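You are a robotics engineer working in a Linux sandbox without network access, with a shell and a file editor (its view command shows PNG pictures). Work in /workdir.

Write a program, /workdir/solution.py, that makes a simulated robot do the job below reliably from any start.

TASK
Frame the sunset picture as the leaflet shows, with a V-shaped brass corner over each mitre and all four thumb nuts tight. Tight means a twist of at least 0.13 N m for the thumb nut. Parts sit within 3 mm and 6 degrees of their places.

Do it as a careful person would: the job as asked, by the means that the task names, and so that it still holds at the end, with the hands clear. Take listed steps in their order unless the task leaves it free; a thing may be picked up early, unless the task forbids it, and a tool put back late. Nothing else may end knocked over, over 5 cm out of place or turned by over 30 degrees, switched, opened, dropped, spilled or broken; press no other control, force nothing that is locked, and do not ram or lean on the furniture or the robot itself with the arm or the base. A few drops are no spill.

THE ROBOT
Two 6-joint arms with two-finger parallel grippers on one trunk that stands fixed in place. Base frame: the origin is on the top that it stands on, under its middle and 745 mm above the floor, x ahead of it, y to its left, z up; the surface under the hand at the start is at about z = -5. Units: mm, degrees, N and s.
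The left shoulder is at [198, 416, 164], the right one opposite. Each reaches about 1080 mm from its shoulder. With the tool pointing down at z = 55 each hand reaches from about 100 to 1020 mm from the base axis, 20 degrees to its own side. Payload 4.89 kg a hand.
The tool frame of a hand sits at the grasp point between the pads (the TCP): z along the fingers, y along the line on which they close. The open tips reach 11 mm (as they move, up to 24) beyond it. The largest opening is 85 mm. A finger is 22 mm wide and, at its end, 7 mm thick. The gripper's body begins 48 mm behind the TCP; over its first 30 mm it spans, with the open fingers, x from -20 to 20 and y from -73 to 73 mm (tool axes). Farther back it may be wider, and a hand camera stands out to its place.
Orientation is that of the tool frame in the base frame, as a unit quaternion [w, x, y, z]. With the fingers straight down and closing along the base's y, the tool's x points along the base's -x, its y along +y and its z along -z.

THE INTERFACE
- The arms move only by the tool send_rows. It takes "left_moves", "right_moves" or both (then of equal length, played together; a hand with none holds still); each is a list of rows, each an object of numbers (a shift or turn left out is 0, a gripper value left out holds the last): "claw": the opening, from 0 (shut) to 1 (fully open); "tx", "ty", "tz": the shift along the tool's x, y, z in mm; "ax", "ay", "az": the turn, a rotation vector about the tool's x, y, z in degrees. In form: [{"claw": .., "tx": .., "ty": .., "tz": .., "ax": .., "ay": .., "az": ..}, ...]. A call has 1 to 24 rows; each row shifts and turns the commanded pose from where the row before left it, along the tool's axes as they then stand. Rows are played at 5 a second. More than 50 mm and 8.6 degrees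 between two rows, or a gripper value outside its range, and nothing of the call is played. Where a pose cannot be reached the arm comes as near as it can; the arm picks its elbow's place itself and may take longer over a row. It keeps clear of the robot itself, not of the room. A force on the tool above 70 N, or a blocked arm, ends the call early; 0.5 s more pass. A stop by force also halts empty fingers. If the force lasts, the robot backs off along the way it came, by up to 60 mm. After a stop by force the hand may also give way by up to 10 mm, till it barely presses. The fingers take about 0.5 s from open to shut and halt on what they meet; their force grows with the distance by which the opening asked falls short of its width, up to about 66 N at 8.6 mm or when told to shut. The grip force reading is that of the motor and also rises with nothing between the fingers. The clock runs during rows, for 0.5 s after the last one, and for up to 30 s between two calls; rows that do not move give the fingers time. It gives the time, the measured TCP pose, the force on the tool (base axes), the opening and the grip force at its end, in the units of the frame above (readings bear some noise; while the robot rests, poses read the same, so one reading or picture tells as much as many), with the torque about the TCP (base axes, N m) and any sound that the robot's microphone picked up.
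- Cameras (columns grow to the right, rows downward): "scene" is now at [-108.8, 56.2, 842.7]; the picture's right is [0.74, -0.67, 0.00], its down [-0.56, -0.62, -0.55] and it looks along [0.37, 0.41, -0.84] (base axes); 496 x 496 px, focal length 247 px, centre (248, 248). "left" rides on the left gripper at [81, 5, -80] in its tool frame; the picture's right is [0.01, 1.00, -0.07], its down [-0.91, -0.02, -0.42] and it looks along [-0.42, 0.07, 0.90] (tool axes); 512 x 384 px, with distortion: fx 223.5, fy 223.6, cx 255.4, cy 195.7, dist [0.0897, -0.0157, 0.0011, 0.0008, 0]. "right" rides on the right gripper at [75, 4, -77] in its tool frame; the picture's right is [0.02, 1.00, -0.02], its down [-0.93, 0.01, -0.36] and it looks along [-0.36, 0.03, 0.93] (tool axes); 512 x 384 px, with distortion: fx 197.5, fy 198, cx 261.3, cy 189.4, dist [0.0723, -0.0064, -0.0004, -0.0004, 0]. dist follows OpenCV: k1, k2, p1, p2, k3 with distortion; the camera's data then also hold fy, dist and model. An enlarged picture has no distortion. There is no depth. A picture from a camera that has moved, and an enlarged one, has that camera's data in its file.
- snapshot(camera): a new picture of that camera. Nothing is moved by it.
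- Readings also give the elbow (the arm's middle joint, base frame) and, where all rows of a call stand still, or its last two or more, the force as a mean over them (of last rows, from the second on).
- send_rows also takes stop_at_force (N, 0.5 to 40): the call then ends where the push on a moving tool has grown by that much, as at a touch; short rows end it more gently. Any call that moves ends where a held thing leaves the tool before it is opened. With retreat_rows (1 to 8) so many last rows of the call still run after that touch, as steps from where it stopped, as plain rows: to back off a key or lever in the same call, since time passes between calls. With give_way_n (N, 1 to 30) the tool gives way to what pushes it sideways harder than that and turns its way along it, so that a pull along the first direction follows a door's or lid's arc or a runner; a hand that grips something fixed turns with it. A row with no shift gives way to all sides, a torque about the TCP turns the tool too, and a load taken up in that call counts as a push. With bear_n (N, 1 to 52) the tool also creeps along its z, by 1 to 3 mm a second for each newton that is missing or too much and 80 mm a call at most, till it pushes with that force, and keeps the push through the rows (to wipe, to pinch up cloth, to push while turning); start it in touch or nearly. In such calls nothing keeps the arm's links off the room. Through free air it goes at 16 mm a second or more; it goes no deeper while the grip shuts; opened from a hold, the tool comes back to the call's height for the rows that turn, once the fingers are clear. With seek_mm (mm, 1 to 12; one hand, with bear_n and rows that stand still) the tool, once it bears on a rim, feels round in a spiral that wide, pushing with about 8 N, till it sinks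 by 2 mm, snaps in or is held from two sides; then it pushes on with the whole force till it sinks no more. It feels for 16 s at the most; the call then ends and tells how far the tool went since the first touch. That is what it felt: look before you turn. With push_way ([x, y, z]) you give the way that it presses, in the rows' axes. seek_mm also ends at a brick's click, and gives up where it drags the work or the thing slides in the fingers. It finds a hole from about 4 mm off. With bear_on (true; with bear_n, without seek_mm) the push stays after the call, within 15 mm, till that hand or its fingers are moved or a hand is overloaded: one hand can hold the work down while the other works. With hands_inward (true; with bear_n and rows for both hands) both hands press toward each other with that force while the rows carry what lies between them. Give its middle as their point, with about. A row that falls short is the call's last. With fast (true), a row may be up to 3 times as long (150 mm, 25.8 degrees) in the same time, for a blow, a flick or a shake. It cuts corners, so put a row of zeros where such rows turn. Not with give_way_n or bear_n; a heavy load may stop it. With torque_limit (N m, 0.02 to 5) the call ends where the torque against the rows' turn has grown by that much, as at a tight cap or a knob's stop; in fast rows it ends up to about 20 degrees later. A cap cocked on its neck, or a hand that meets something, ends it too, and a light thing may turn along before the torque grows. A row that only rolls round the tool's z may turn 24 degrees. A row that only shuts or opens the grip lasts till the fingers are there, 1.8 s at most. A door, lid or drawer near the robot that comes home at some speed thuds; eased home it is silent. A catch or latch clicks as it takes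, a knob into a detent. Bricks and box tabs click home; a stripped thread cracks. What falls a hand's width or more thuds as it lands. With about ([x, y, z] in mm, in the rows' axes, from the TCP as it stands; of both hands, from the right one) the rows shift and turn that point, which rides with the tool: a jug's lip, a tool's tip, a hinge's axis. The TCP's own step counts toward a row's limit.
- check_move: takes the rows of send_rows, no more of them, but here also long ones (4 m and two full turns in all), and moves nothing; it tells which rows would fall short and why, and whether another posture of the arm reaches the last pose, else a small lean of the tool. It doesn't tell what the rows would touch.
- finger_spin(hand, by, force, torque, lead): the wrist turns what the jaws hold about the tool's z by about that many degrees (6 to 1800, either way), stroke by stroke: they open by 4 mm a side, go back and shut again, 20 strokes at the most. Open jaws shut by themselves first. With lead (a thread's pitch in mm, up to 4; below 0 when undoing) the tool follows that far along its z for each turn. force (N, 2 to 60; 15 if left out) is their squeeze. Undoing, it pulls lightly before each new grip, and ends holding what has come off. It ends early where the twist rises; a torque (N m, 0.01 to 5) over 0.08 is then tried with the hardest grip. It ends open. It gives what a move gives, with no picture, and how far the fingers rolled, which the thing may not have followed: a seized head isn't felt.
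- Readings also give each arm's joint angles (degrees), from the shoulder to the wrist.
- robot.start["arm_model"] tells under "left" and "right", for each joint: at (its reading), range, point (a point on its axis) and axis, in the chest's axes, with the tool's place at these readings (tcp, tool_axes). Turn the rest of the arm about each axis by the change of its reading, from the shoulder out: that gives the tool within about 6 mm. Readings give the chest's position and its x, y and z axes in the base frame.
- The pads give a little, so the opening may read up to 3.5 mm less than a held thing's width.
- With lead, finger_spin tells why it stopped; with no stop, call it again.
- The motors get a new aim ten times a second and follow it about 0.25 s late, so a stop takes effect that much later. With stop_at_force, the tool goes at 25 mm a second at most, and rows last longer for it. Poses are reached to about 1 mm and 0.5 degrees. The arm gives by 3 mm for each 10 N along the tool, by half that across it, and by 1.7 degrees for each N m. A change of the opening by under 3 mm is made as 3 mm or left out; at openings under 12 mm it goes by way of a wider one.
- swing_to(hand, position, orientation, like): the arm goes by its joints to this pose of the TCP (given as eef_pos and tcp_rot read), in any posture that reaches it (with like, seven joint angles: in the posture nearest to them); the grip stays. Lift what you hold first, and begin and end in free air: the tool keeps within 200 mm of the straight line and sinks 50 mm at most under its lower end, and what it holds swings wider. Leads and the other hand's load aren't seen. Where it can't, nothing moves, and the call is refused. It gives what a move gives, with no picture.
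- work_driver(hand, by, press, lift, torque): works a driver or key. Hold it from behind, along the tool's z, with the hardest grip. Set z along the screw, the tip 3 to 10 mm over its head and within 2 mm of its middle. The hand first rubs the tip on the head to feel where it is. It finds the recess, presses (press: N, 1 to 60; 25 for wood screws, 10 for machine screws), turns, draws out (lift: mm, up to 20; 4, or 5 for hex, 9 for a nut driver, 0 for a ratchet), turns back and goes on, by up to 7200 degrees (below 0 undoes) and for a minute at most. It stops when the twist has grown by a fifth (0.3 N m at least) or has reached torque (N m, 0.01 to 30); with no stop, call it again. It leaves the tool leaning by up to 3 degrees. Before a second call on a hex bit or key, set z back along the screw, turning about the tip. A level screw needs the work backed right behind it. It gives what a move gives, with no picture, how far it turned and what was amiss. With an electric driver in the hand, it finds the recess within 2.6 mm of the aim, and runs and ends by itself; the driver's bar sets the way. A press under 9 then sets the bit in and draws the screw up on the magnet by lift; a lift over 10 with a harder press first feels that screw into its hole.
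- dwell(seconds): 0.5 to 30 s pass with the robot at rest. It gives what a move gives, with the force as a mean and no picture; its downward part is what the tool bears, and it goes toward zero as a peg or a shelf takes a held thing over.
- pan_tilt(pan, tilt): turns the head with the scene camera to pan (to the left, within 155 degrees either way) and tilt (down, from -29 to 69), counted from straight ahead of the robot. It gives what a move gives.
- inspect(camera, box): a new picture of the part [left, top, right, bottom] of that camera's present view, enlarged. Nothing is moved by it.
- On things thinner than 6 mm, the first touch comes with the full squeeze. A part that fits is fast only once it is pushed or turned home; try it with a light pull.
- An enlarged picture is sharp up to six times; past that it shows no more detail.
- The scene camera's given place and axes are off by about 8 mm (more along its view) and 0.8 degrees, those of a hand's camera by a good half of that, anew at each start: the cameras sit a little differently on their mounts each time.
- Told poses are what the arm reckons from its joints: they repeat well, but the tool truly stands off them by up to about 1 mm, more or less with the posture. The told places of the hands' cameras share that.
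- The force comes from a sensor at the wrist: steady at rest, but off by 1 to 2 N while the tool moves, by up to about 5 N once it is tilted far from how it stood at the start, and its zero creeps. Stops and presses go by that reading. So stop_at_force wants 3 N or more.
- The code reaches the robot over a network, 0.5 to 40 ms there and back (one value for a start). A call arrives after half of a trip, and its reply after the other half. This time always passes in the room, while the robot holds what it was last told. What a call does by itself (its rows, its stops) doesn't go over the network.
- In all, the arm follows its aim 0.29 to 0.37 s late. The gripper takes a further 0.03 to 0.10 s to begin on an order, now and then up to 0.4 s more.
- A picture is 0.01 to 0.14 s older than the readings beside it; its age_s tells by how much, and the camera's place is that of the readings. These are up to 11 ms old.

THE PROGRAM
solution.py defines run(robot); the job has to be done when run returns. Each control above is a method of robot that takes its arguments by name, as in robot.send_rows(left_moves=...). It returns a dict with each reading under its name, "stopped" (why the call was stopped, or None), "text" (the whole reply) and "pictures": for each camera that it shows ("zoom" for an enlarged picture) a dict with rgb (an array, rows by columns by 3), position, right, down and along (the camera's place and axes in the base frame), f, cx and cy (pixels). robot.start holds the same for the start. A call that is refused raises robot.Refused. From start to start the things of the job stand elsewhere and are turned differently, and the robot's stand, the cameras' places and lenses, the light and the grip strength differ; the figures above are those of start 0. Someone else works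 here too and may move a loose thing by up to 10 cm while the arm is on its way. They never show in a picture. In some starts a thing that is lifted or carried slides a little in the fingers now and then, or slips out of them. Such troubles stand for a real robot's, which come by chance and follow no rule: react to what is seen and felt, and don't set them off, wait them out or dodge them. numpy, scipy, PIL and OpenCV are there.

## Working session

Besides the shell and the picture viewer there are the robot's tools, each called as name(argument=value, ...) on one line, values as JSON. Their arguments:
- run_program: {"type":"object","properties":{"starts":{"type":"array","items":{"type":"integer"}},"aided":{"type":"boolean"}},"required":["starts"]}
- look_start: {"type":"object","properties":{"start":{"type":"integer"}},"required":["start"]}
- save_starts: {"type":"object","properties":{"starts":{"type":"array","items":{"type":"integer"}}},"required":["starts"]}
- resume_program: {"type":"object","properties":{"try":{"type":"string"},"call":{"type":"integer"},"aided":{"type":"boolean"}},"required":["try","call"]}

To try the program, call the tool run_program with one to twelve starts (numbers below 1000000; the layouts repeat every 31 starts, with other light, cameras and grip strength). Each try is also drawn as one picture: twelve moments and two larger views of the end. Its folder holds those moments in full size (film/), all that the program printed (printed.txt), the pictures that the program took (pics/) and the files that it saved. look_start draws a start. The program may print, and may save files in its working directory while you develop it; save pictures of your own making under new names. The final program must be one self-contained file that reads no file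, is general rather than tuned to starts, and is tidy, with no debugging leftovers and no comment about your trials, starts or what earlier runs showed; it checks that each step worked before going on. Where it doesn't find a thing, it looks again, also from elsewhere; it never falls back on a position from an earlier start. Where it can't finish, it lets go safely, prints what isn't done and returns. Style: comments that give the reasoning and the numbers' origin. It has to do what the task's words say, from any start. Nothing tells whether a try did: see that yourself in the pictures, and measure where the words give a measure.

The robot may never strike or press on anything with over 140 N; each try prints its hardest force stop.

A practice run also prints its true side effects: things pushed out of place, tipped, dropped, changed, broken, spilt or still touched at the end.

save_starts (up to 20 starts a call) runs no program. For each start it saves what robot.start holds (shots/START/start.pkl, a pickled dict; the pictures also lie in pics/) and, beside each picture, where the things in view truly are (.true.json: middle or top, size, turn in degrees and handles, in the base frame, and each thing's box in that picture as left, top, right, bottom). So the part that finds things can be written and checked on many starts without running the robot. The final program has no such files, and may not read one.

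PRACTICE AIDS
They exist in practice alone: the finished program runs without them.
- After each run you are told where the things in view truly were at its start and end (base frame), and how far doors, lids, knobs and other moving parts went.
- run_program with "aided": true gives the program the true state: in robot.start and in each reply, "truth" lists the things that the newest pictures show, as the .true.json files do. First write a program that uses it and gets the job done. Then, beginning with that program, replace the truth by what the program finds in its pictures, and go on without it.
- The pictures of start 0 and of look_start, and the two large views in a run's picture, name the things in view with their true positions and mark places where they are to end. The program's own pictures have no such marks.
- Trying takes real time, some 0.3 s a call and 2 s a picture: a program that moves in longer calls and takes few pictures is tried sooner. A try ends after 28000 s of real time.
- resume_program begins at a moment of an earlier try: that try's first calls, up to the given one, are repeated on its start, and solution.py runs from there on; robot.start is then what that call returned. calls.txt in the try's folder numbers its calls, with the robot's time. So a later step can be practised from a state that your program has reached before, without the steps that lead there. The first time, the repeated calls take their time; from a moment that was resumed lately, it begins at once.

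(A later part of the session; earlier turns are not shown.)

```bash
    """Slides the frame by one of its rails, if a stud stands so close to a base that no hand can turn a nut on it."""
    studs = [turns[0] for turns in cell.free_seats('nut')]

    @functools.lru_cache(maxsize=None)
    def workable(x, y, z, room):
        return any(stroke_range(cell, arm, over_stud(cell, shift(x, y, z)), room) for arm in (cell.left, cell.right))

    def all_workable(pose, room, grid):
        return all(workable(*np.round((pose @ stud)[:2, 3] / grid) * grid, round((pose @ stud)[2, 3]), room) for stud in studs)

    if all_workable(cell.panel.pose, 6, 1):
        return
    pictures = find_panel_again(cell, cell.working)
    start = cell.panel.pose
    mat = Map(pictures, [likeness(tones_of(cell, picture), MAT) for picture in pictures], *search_area(cell, 0, start[:3, 3]), 4)
    things = mat.points[(mat.values < 0.5) & (cell.panel.distance(mat.points, axes=2) > 15)]
    moves = []
    for x, y, yaw in itertools.product(range(-140, 141, 10), range(-140, 141, 10), range(-24, 25, 8)):
        moves.append((np.hypot(x, y) + abs(yaw), start @ lying(x, y, 0, yaw)))
    plans = []
    for cost, goal in sorted(moves, key=lambda move: move[0]):
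        if plans and cost > -best_first(plans)[0][0]:
            break
        if all_workable(goal, 14, 5):
            swept = np.min([Part('panel', between(start, goal, share), cell.scale).distance(things, axes=2)
                            for share in (0.25, 0.5, 0.75, 1)], axis=0)
            for arm, rail in itertools.product((cell.working, cell.other(cell.working)), cell.seated(*RAIL_HALF)):
                for grip, extra in grips_of(rail, 0)[:2]:
                    if cell.ease(arm, [pose @ rail.seat @ grip for pose in (shift(z=40) @ start, start, goal)]) > 8:
                        extra += 20 * (arm is not cell.working) + 2 * (rail.kind == 'short rail')
                        plans.append((-cost - extra - 2 * np.sum(swept < 10), arm, rail, grip, goal))
    if not plans:
        raise Trouble('there is no place for the frame at which all its nuts can be turned')
    _, arm, rail, grip, goal = best_first(plans)[0]
    log('slide', best_first(plans)[0][0], arm.name, rail.kind, six_of(inverse(start) @ goal))
    call_in(cell, arm)
    hold, width = rail.seat @ grip, grip_width(rail)
    cell.travel(arm, shift(z=25) @ start @ hold, opening=width + 10)
    if arm.lower(start @ hold) and arm.pose[2, 3] > (start @ hold)[2, 3] + 2.5:
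        raise Trouble('the fingers met something beside the rail')
    arm.grip(0)
    hold, count = inverse(start) @ arm.aim, int(max(apart(start, goal)[0] / 4, apart(start, goal)[1] / 2)) + 1
    arm.play([between(start, goal, (i + 1) / count) @ hold for i in range(count)], stop_at_force=25)
    log('slid', arm.force, arm.torque)
    cell.set_panel(lying(*(arm.pose @ inverse(hold))[:2, 3], start[2, 3], yaw_of(arm.pose @ inverse(hold))))
    arm.grip(width + 8)
    arm.rise(40)
    find_panel_again(cell, arm)
    if not all_workable(cell.panel.pose, 6, 1):
        raise Trouble('the frame did not slide far enough')


def screw_on(cell):
    if all(nut.tight for nut in cell.seated('nut')):
        slide_frame(cell)
        put_flat(cell, 'nut')
    tighten(cell, cell.seated('nut')[-1])

E
cat > src/z_main.py <<'E'

# ---------------------------------------------------------------------------------------------------------------------
# The job

ATTEMPTS = 6
STEPS = [('finding the kit', get_ready), ('the picture', lay_sheet, 'picture'), ('the spacer', put_card, 'spacer'),
         ('the window mount', put_card, 'mount'), ('the pane', lay_sheet, 'pane'),
         *[('a long rail', put_flat, 'long rail')] * 2, *[('a short rail', put_flat, 'short rail')] * 2,
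         ('bringing the studs within reach', slide_frame),
         *[('a brass corner', put_flat, 'corner')] * 4, *[('a thumb nut', screw_on)] * 4]


def carry_out(cell, name, step, *arguments):
    """Tries a step until it works; after each failure the hand is emptied and lifted. True if it worked."""
    for cell.attempt in range(ATTEMPTS):
        try:
            step(cell, *arguments)
            print(f'Done: {name}.')
            return True
        except Trouble as trouble:
            print(f'Trouble with {name}: {trouble}.')
        for _ in range(2):  # the part may slip while it is being put back
            try:
                let_go(cell, cell.working)
                break
            except Trouble as trouble:
                print(f'Trouble letting go: {trouble}.')
    return False


def run(robot):
    cell = Cell(robot)
    for index, step in enumerate(STEPS):
        if not carry_out(cell, *step):
            print('Not done: ' + ', '.join(name for name, *_ in STEPS[index:]) + '.')
            break
    carry_out(cell, 'taking the hands clear', lambda cell: cell.park(cell.working))
E
cat > dev/devlib.py <<'E'

import pickle, os, time, traceback, builtins
np.set_printoptions(suppress=True, precision=2, linewidth=200)
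CALLS = [0]; TRUTH = {}; DEBUG = []; START = [None]; NOW = [0]; LOG = []; T0 = time.time()
def log(*a):
    LOG.append(' '.join([f'[{CALLS[0]} {NOW[0]:.0f}s]'] + [str(round(float(x), 2) if isinstance(x, (float, np.floating)) else x) for x in a]))
    if LOGFILE: open('log.txt', 'a').write(LOG[-1] + '\n')
LOGFILE = False
_call = Cell.call
def call(self, name, **kw):
    CALLS[0] += 1
    r = _call(self, name, **kw); NOW[0] = r.get('time', NOW[0])
    if r.get('truth'): TRUTH['now'] = r['truth']
    for line in r.get('text', '').split('\n'):
        if any(w in line.lower() for w in ('sound', 'heard', 'left the', 'slid', 'short', 'thud', 'crack', 'click')): log('   TEXT', line[:200])
    return r
Cell.call = call
def P(pose): return np.r_[pose[:3, 3], yaw_of(pose), tilt_of(pose)].round(1)
def save(cell, name):
    part = lambda p: {k: v for k, v in p.__dict__.items() if not k.startswith('nominal')}
    state = dict(cell={k: v for k, v in cell.__dict__.items() if k not in ('parts', 'left', 'right', 'panel', 'robot', 'working', 'readings')}, parts=[part(p) for p in cell.parts], panel=part(cell.panel) if cell.panel else None,
                 readings={k: v for k, v in cell.readings.items() if k not in ('pictures', 'truth')}, working=cell.working.name,
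                 arms={a.name: {k: v for k, v in a.__dict__.items() if k not in ('cell', 'chain')} for a in (cell.left, cell.right)}, calls=CALLS[0], start=START[0])
    pickle.dump(state, open(f'state_{name}.pkl', 'wb'))
def load(robot, path):
    state = pickle.load(open(path, 'rb'))
    class Fake: start = state['start']
    cell = Cell(Fake); cell.robot = robot; START[0] = state['start']
    cell.__dict__.update(state['cell']); cell.readings.update(state['readings']); cell.readings.update(robot and robot.start or {}); cell.working = getattr(cell, state['working'])
    def part(d):
        p = Part(d['kind'], d['pose'], d['scale']); p.__dict__.update(d); return p
    cell.parts = [part(d) for d in state['parts']]; cell.panel = part(state['panel']) if state['panel'] else None
    for a in (cell.left, cell.right): a.__dict__.update(state['arms'][a.name])
    CALLS[0] = state['calls']
    return cell
NAMES = {'frame back panel': 'panel', 'sunset picture': 'picture', 'black spacer': 'spacer', 'cream window mount': 'mount', 'clear pane': 'pane',
         'long frame rail': 'long rail', 'short frame rail': 'short rail', 'brass corner': 'corner', 'thumb nut': 'nut'}
def truth_pose(t, s):
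    k = NAMES[t['name']]; T = lying(*t['centre'], t['yaw'])
    if k == 'panel': return T @ shift(z=(13 - 24.25) * s)
    if k in ('picture', 'pane') and t['tilt'] > 45: return T @ turn('x', 90) @ shift(z=-1.5 * s)
    if k in THICKNESS: return T @ shift(z=-THICKNESS[k] / 2 * s)
    if k in RAIL_HALF: return T @ turn('z', 180) @ shift(0, -3 * s, -11 * s)
    if k == 'corner': return T @ turn('z', 180) @ shift(17.5 * s, 17.5 * s, -2 * s)
    return T @ shift(z=-6.75 * s)
def from_truth(cell, things):
    s = [t for t in things if t['name'] == 'frame back panel'][0]['size'][0] / 238
    cell.scale = s
    for t in things:
        if t['name'] in NAMES:
            p = Part(NAMES[t['name']], truth_pose(t, s), s)
            if p.kind == 'panel': cell.panel = p
            else: cell.parts.append(p)
        if t['name'] == 'framing leaflet': cell.leaflet = lying(*t['centre'][:2], t['foot_top_z'][0], t['yaw'] + 90) @ shift(-t['size'][1] / 2)
FITS = []; PICS = []
def pack(p): return dict({k: v for k, v in p.__dict__.items() if k not in ('clear', 'grain')}, rgb=cv2.imencode('.jpg', p.rgb.astype(np.uint8), [cv2.IMWRITE_JPEG_QUALITY, 97, cv2.IMWRITE_JPEG_SAMPLING_FACTOR, cv2.IMWRITE_JPEG_SAMPLING_FACTOR_444])[1])
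def unpack(d):
    p = Picture.__new__(Picture); p.__dict__.update(d); p.rgb = cv2.imdecode(d['rgb'], 1).astype(np.float32); return p
_fit_pose = fit_pose
def fit_pose(pictures, outline, pose, spread, reaches=(4, 2, 1), frame=None, hidden=(), tolerance=0.7):
    r = _fit_pose(pictures, outline, pose, spread, reaches, frame, hidden, tolerance)
    if LOGFILE: FITS.append(dict(call=CALLS[0], pictures=[pack(p) for p in pictures], outline=outline.columns(), pose=pose, spread=spread, reaches=reaches, frame=frame, hidden=hidden, tolerance=tolerance, result=r))
    return r
_init = Picture.__init__
def init(self, *a, **k):
    _init(self, *a, **k); self.call = CALLS[0]; self.truth = TRUTH.get('now')
    if LOGFILE: PICS.append(self)
Picture.__init__ = init
def dump():
    pickle.dump(dict(fits=FITS, debug=DEBUG), open('fits.pkl', 'wb')); pickle.dump([pack(p) for p in PICS], open('pics.pkl', 'wb'))
E
cat > dev/tail.py <<'E'

def print(text):
    log(text)
    if not text.startswith('Done'): builtins.print(f'[{CALLS[0]}]', text[:150], flush=True)
def run(robot):
    global LOGFILE
    LOGFILE = True; index = -1
    try:
        if RESUME: cell = load(robot, f'/workdir/runs/{RESUME[0]}/state_{RESUME[1]}.pkl')
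        else: cell = Cell(robot); START[0] = dict(robot.start, pictures={k: dict(v, rgb=None) for k, v in robot.start['pictures'].items()})
        for index, step in list(enumerate(STEPS))[RESUME[1] if RESUME else 0:LAST]:
            save(cell, index); log('STEP', index, step[0])
            if not carry_out(cell, *step): print(f'NOT DONE from step {index}'); break
        else: save(cell, index + 1); log('STEP', index + 1)
        if cell.panel: cell.attempt = 0; cell.view(cell.working, cell.panel.pose[:3, 3], 230); log('final panel', P(cell.panel.pose), cell.scale)
        carry_out(cell, 'taking the hands clear', lambda cell: cell.park(cell.working))
    except Exception: builtins.print(traceback.format_exc()[-700:])
    builtins.print(f'end step {index} sim {NOW[0]:.0f} real {time.time() - T0:.0f}')
    dump()
E
cat > dev/b.sh <<'E'
#!/bin/bash
# dev/b.sh [last step] [attempts] [resume dir] [resume step]
cd /workdir; { cat src/z_main.py dev/devlib.py dev/tail.py; echo "LAST = ${1:-99}"; echo "ATTEMPTS = ${2:-4}"; if [ -n "$3" ]; then echo "RESUME = ('$3', $4)"; grep "STEP $4\b" runs/$3/log.txt >&2; else echo "RESUME = None"; fi; } > dev/_m.py; ./build.sh dev/_m.py
E
dev/b.sh 5 2; python3 -m pyflakes solution.py 2>/dev/null | head; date
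```

```text
2064 solution.py
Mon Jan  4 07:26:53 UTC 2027
```

```bash
cd /workdir && wc -l src/*.py && cat dev/b.sh && cat build.sh
```

```text
    98 src/a_head.py
   243 src/b_arm.py
   213 src/c_camera.py
   117 src/d_parts.py
   258 src/e_cell.py
   252 src/f_find.py
   149 src/g_survey.py
   232 src/h_sheets.py
   233 src/i_flat.py
   140 src/j_nuts.py
    37 src/z_main.py
  1972 total
#!/bin/bash
# dev/b.sh [last step] [attempts] [resume dir] [resume step]
cd /workdir; { cat src/z_main.py dev/devlib.py dev/tail.py; echo "LAST = ${1:-99}"; echo "ATTEMPTS = ${2:-4}"; if [ -n "$3" ]; then echo "RESUME = ('$3', $4)"; grep "STEP $4\b" runs/$3/log.txt >&2; else echo "RESUME = None"; fi; } > dev/_m.py; ./build.sh dev/_m.py
#!/bin/bash
# ./build.sh [dev main file]  -> solution.py
cd /workdir
cat src/[a-y]_*.py ${1:-src/z_main.py} > solution.py
python3 -m py_compile solution.py && wc -l solution.py
```

```bash
cd /workdir && cat src/a_head.py src/b_arm.py
```

```text
"""Frames the sunset picture as the leaflet shows it.

The leaflet's order: picture (face up), spacer, window mount and pane between the back panel's pins, the four rails
onto the pins, a brass corner over each mitre, a thumb nut on each stud.

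Units are mm, degrees, N and N m. A pose is a 4 x 4 matrix in the base frame.
"""
import copy
import functools
import itertools

import cv2
import numpy as np
from scipy.ndimage import gaussian_filter1d, maximum_filter
from scipy.optimize import least_squares
from scipy.spatial.transform import Rotation


class Trouble(Exception):
    """A step did not work out; the text says how."""


class NoWay(Trouble):
    """An arm cannot get to a pose; it has not moved."""


# ---------------------------------------------------------------------------------------------------------------------
# Poses

def turn(axis, degrees):
    """The pose that turns about the x, y or z axis."""
    pose = np.eye(4)
    i, j = {'x': (1, 2), 'y': (2, 0), 'z': (0, 1)}[axis]
    c, s = np.cos(np.radians(degrees)), np.sin(np.radians(degrees))
    pose[i, i], pose[i, j], pose[j, i], pose[j, j] = c, -s, s, c
    return pose


def shift(x=0.0, y=0.0, z=0.0):
    pose = np.eye(4)
    pose[:3, 3] = x, y, z
    return pose


def motion(six):
    """The pose of a shift (first three numbers) and a rotation vector in degrees (last three)."""
    pose = shift(*six[:3])
    pose[:3, :3] = cv2.Rodrigues(np.radians(np.asarray(six[3:], float)))[0]
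    return pose


def six_of(pose):
    return np.r_[pose[:3, 3], np.degrees(Rotation.from_matrix(pose[:3, :3]).as_rotvec())]


def inverse(pose):
    back = np.eye(4)
    back[:3, :3] = pose[:3, :3].T
    back[:3, 3] = -back[:3, :3] @ pose[:3, 3]
    return back


def apply(pose, points):
    return np.asarray(points, float) @ pose[:3, :3].T + pose[:3, 3]


def yaw_of(pose):
    return np.degrees(np.arctan2(pose[1, 0], pose[0, 0]))


def tilt_of(pose):
    return np.degrees(np.arccos(min(1.0, abs(pose[2, 2]))))


def lying(x, y, z, yaw):
    return shift(x, y, z) @ turn('z', yaw)


def apart(a, b):
    """Distance and angle between two poses."""
    six = six_of(inverse(a) @ b)
    return np.linalg.norm(six[:3]), np.linalg.norm(six[3:])


def between(a, b, share):
    return a @ motion(share * six_of(inverse(a) @ b))


def unit(vector):
    return vector / np.maximum(np.linalg.norm(vector, axis=-1, keepdims=True), 1e-9)


def box_corners(low, high):
    return np.array(list(itertools.product(*zip(low, high))), float)


DOWN = turn('y', 180)  # the tool pointing down, its camera on the -x side


# ---------------------------------------------------------------------------------------------------------------------
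# The arms

LANDING = np.array([0.3, 0.3, 0.3, 0.1, 0.1, 0.1])  # the scatter of the pose read about the pose commanded
NOTHING = np.zeros((0, 3))


def tip_reach(opening):
    """How far the finger tips reach beyond the TCP: they swing on 57 mm links, from 11 mm (open) to 24 mm (shut)."""
    return np.sqrt(57.15 ** 2 - (opening / 2 - 4.9) ** 2) - 32.7


class Chain:
    """An arm's kinematics from robot.start['arm_model'], and its links as rows of spheres."""

    def __init__(self, model, chest):
        used = [i for i, axis in enumerate(model['axis']) if np.any(axis)]
        self.used = used
        self.at = np.array(model['at'])[used]
        self.range = np.array(model['range'])[used]
        self.points = apply(chest, model['point'])[used]
        self.axes = unit(np.array(model['axis'])[used] @ chest[:3, :3].T)
        u, _, vt = np.linalg.svd(np.array(model['tool_axes']).T)
        self.tool = shift(*model['tcp'])
        self.tool[:3, :3] = u @ vt
        self.tool = chest @ self.tool
        self.base = self.points[0]
        self.roll_sign = np.sign(self.axes[5] @ self.tool[:3, 2])
        # The joint housings and tubes, with radii as the scene camera shows them.
        base, shoulder, elbow, wrist1, wrist2, flange = self.points
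        side = unit(shoulder - base)
        wrist3 = flange - 100 * self.tool[:3, 2]
        tubes = [(0, base - [0, 0, 100], base + [0, 0, 20], 66), (0, base, shoulder + 20 * side, 62),
                 (1, shoulder, elbow + 131 * side, 52), (2, elbow + 150 * side, elbow, 58), (2, elbow, wrist1, 42),
                 (3, wrist1 - 20 * side, wrist2, 42), (4, wrist2, wrist3, 42),
                 (5, wrist3 - 20 * self.tool[:3, 2], flange + 35 * self.tool[:3, 2], 42)]
        balls = [(link, a + share * (b - a), radius) for link, a, b, radius in tubes
                 for share in np.linspace(0, 1, 2 + int(np.linalg.norm(b - a) / radius))]
        # The knuckles (73 mm to either side) and the hand camera on its bracket.
        hand = [((0, y, z), 22) for y in (-50, -25, 0, 25, 50) for z in (-75, -50)]
        hand += [((x, y, z), 24) for x, z in ((55, -115), (84, -100)) for y in (-10, 15)]
        balls += [(5, apply(self.tool, point), radius) for point, radius in hand]
        self.link, self.centres, self.radii = (np.array(column) for column in zip(*balls))

    def links(self, joints):
        poses, pose = [], np.eye(4)
        for point, axis, angle in zip(self.points, self.axes, np.radians(joints - self.at)):
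            step = np.eye(4)
            step[:3, :3] = cv2.Rodrigues(axis * angle)[0]
            step[:3, 3] = point - step[:3, :3] @ point
            pose = pose @ step
            poses.append(pose)
        return np.array(poses)

    def forward(self, joints):
        return self.links(joints)[-1] @ self.tool

    def spheres(self, joints):
        poses = self.links(joints)[self.link]
        return np.einsum('nij,nj->ni', poses[:, :3, :3], self.centres) + poses[:, :3, 3]

    def follow(self, pose, joints):
        """The joint angles for a pose, by damped Newton steps from nearby ones; None where it is out of reach."""
        joints = np.array(joints, float)
        for _ in range(30):
            links = self.links(joints)
            tool = links[-1] @ self.tool
            error = np.r_[pose[:3, 3] - tool[:3, 3], 200 * cv2.Rodrigues(pose[:3, :3] @ tool[:3, :3].T)[0].ravel()]
            if np.linalg.norm(error) < 0.02:
                return joints
            axes = np.einsum('nij,nj->ni', links[:, :3, :3], self.axes)
            points = np.einsum('nij,nj->ni', links[:, :3, :3], self.points) + links[:, :3, 3]
            jacobian = np.c_[np.cross(axes, tool[:3, 3] - points), 200 * axes].T
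            step = np.degrees(np.linalg.solve(jacobian.T @ jacobian + 10 * np.eye(6), jacobian.T @ error))
            joints += step * min(1, 25 / np.abs(step).max())
        return None

    def solve(self, pose):
        """The joint angles for a pose with the elbow up and the wrist over the tool, or None."""
        joints = np.array([0, 0, 100, 100, 90, 0.0])
        wrist = pose[:3, 3] - 242 * pose[:3, 2] - self.base
        here = self.forward(joints)[:3, 3] - self.base
        swing = np.degrees(np.arctan2(wrist[1], wrist[0]) - np.arctan2(here[1], here[0]))
        joints[0] = (swing * self.axes[0, 2] + 180) % 360 - 180
        joints[5] = self.roll_sign * yaw_of(inverse(self.forward(joints)) @ pose)
        joints = self.follow(pose, joints)
        if joints is None:
            return None
        joints[5] = (joints[5] + 180) % 360 - 180
        return joints if self.slack(joints) > 0 else None

    def slack(self, joints):
        """Degrees to the nearest joint limit, less a margin. A stretched elbow and a flat wrist count as limits, and
        so do the angles at which check_move has the arm meet itself: 159 at the elbow, -58 at the shoulder."""
        limits = np.minimum(joints - self.range[:, 0], self.range[:, 1] - joints).min() - 4
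        return min(limits, joints[2] - 25, 70 - abs(joints[4] - 90), 2 * (158 - joints[2]), joints[1] + 55)


class Arm:
    """One arm: its last readings, the pose last commanded (rows count from that one) and what it holds."""

    def __init__(self, cell, name):
        start = cell.robot.start
        chest = shift(*start['chest position'])
        chest[:3, :3] = np.array(start['chest axes']).T
        self.cell, self.name = cell, name
        self.chain = Chain(start['arm_model'][name], chest)
        self.aim, self.doubt = self.pose, np.diag(LANDING ** 2)
        self.parking = self.joints
        self.load = NOTHING  # points on what the hand holds, in the tool frame
        self.source = None  # the tool's pose where it took that up
        self.mounts = []  # the camera's told pose on the tool, once for each picture
        self.camera_error = np.zeros(6)
        self.calibrated = False
        self.note_mount(start['pictures'][name])

    def reading(self, what):
        return self.cell.readings[f'{self.name}_{what}']

    @property
    def pose(self):
        w, x, y, z = self.reading('tcp_rot')
        pose = shift(*self.reading('eef_pos'))
        pose[:3, :3] = Rotation.from_quat([x, y, z, w]).as_matrix()
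        return pose

    @property
    def joints(self):
        return np.array(self.reading('joint angles'))[self.chain.used]

    @property
    def force(self):
        return np.array(self.reading('force'))

    @property
    def torque(self):
        return np.array(self.reading('wrist_torque'))

    @property
    def opening(self):
        return self.reading('opening')

    def note_mount(self, data):
        self.mounts.append(inverse(self.pose) @ told_pose(data))

    @property
    def mount(self):
        """The told pose of the camera on the tool. The mean evens out the rounding of the tool's quaternion."""
        first = self.mounts[0]
        return first @ motion(np.median([six_of(inverse(first) @ mount) for mount in self.mounts], axis=0))

    def rows(self, poses):
        """Rows from the commanded pose through these poses, and where they end. A step too long for a row is split.

        Rows are rounded to 0.1 mm and degrees, so each one takes up what the rounding of the last has left over."""
        rows, here = [], self.aim
        for pose in poses:
            distance, angle = apart(here, pose)
            count, first = int(max(distance / 49, angle / 8.3)) + 1, here
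            for i in range(1, count + 1):
                step = np.round(six_of(inverse(here) @ between(first, pose, i / count)), 1)
                rows.append(dict(zip(('tx', 'ty', 'tz', 'ax', 'ay', 'az'), step.tolist())))
                here = here @ motion(step)
        return rows, here

    def send(self, rows, **options):
        """Plays rows. True if the force or torque limit that was asked for ended them; any other stop is trouble."""
        reply = self.cell.call('send_rows', **{f'{self.name}_moves': rows}, **options)
        stopped = reply['stopped'] or ('a pose is out of reach' if 'out of reach' in reply['text'] else '')
        if stopped:
            self.reset_aim()
        if stopped and 'asked' not in stopped:
            raise Trouble(f'the {self.name} arm: {stopped}')
        return bool(stopped)

    def play(self, poses, opening=None, **options):
        """Moves through the poses, one row each. True if a touch ended the move."""
        rows, end = self.rows(poses)
        path = sum(abs(row[key]) for row in rows for key in ('tx', 'ty', 'tz'))
        if opening is not None:
            rows[0]['claw'] = float(np.clip(opening / 85, 0, 1))
        if any(self.send(rows[i:i + 24], **options) for i in range(0, len(rows), 24)):
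            return True
        back = inverse(end) @ self.aim
        self.aim = end
        # The commanded pose is never told, and 0.1 degrees of error in it grow to 1 mm over a long move. So a Kalman
        # filter corrects it from each landing in free air.
        carry = np.kron(np.eye(2), back[:3, :3])
        carry[:3, 3:] = np.radians(np.cross(back[:3, 3], back[:3, :3].T).T)
        self.doubt = carry @ self.doubt @ carry.T + np.diag(LANDING ** 2) / 25
        error = six_of(inverse(self.aim) @ self.pose)
        if path > 2 and not options:
            gain = self.doubt @ np.linalg.inv(self.doubt + np.diag(LANDING ** 2))
            self.aim, self.doubt = self.aim @ motion(gain @ error), self.doubt - gain @ self.doubt
        return False

    def reset_aim(self):
        """After a stop the robot counts from where the tool stands."""
        self.aim, self.doubt = self.pose, np.diag(LANDING ** 2)

    def line(self, goal, step=30.0, **options):
        """Moves straight to the goal in rows of this many mm."""
        distance, angle = apart(self.aim, goal)
        count = int(max(distance / step, angle / min(8, step))) + 1
        return self.play([between(self.aim, goal, (i + 1) / count) for i in range(count)], **options)

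    def rise(self, height):
        """Straight up, gently at first."""
        self.play([shift(z=height * share) @ self.aim for share in (0.06, 0.18, 0.36, 0.64, 1)])

    def lower(self, goal, force=4.0, step=3.0):
        """Moves straight to the goal unless something is touched; the tool then barely presses on that."""
        return self.line(goal, step, stop_at_force=force)

    def grip(self, opening):
        self.play([self.aim], opening=opening)

    def settle(self, goal):
        """Goes to a pose in free air. The joints stick within 0.5 mm, so a poor landing is made anew from aside."""
        self.line(goal)
        for attempt in range(3):
            if np.hypot(*(inverse(goal) @ self.pose)[:2, 3]) < 0.45 + 0.1 * attempt:
                break
            self.play([goal @ shift(2, 2 - 4 * (attempt % 2), -2), goal, goal])

    def roll(self, angle, advance=0.0, **options):
        """Advances along the tool, then turns the last joint to this angle in the 24 degree rows allowed for that."""
        degrees = angle - self.chain.roll_sign * self.joints[5]
        count = int(abs(degrees) / 23.9) + 1
        step = round(degrees / count, 1)
        self.aim = self.aim @ lying(0, 0, advance, step * count)
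        return self.send([{'tz': advance}] + [{'az': step}] * count, **options)

    def wiggle(self, radius, force):
        """Bears down with this force while it circles twice, as one eases a part onto pins."""
        centre = self.aim
        ring = [shift(*apply(turn('z', angle), [radius, 0, 0])) @ centre for angle in range(0, 720, 60)]
        way = {'push_way': np.round(-centre[2, :3], 3).tolist()} if tilt_of(centre) > 5 else {}
        self.play([centre, *ring, centre, centre], bear_n=force, **way)
        # The push stays on after the call, and the arm gives 0.3 mm for each newton of it.
        self.aim = shift(z=self.pose[2, 3] - 0.3 * force - centre[2, 3]) @ centre
        self.doubt[2, 2] += 1
```

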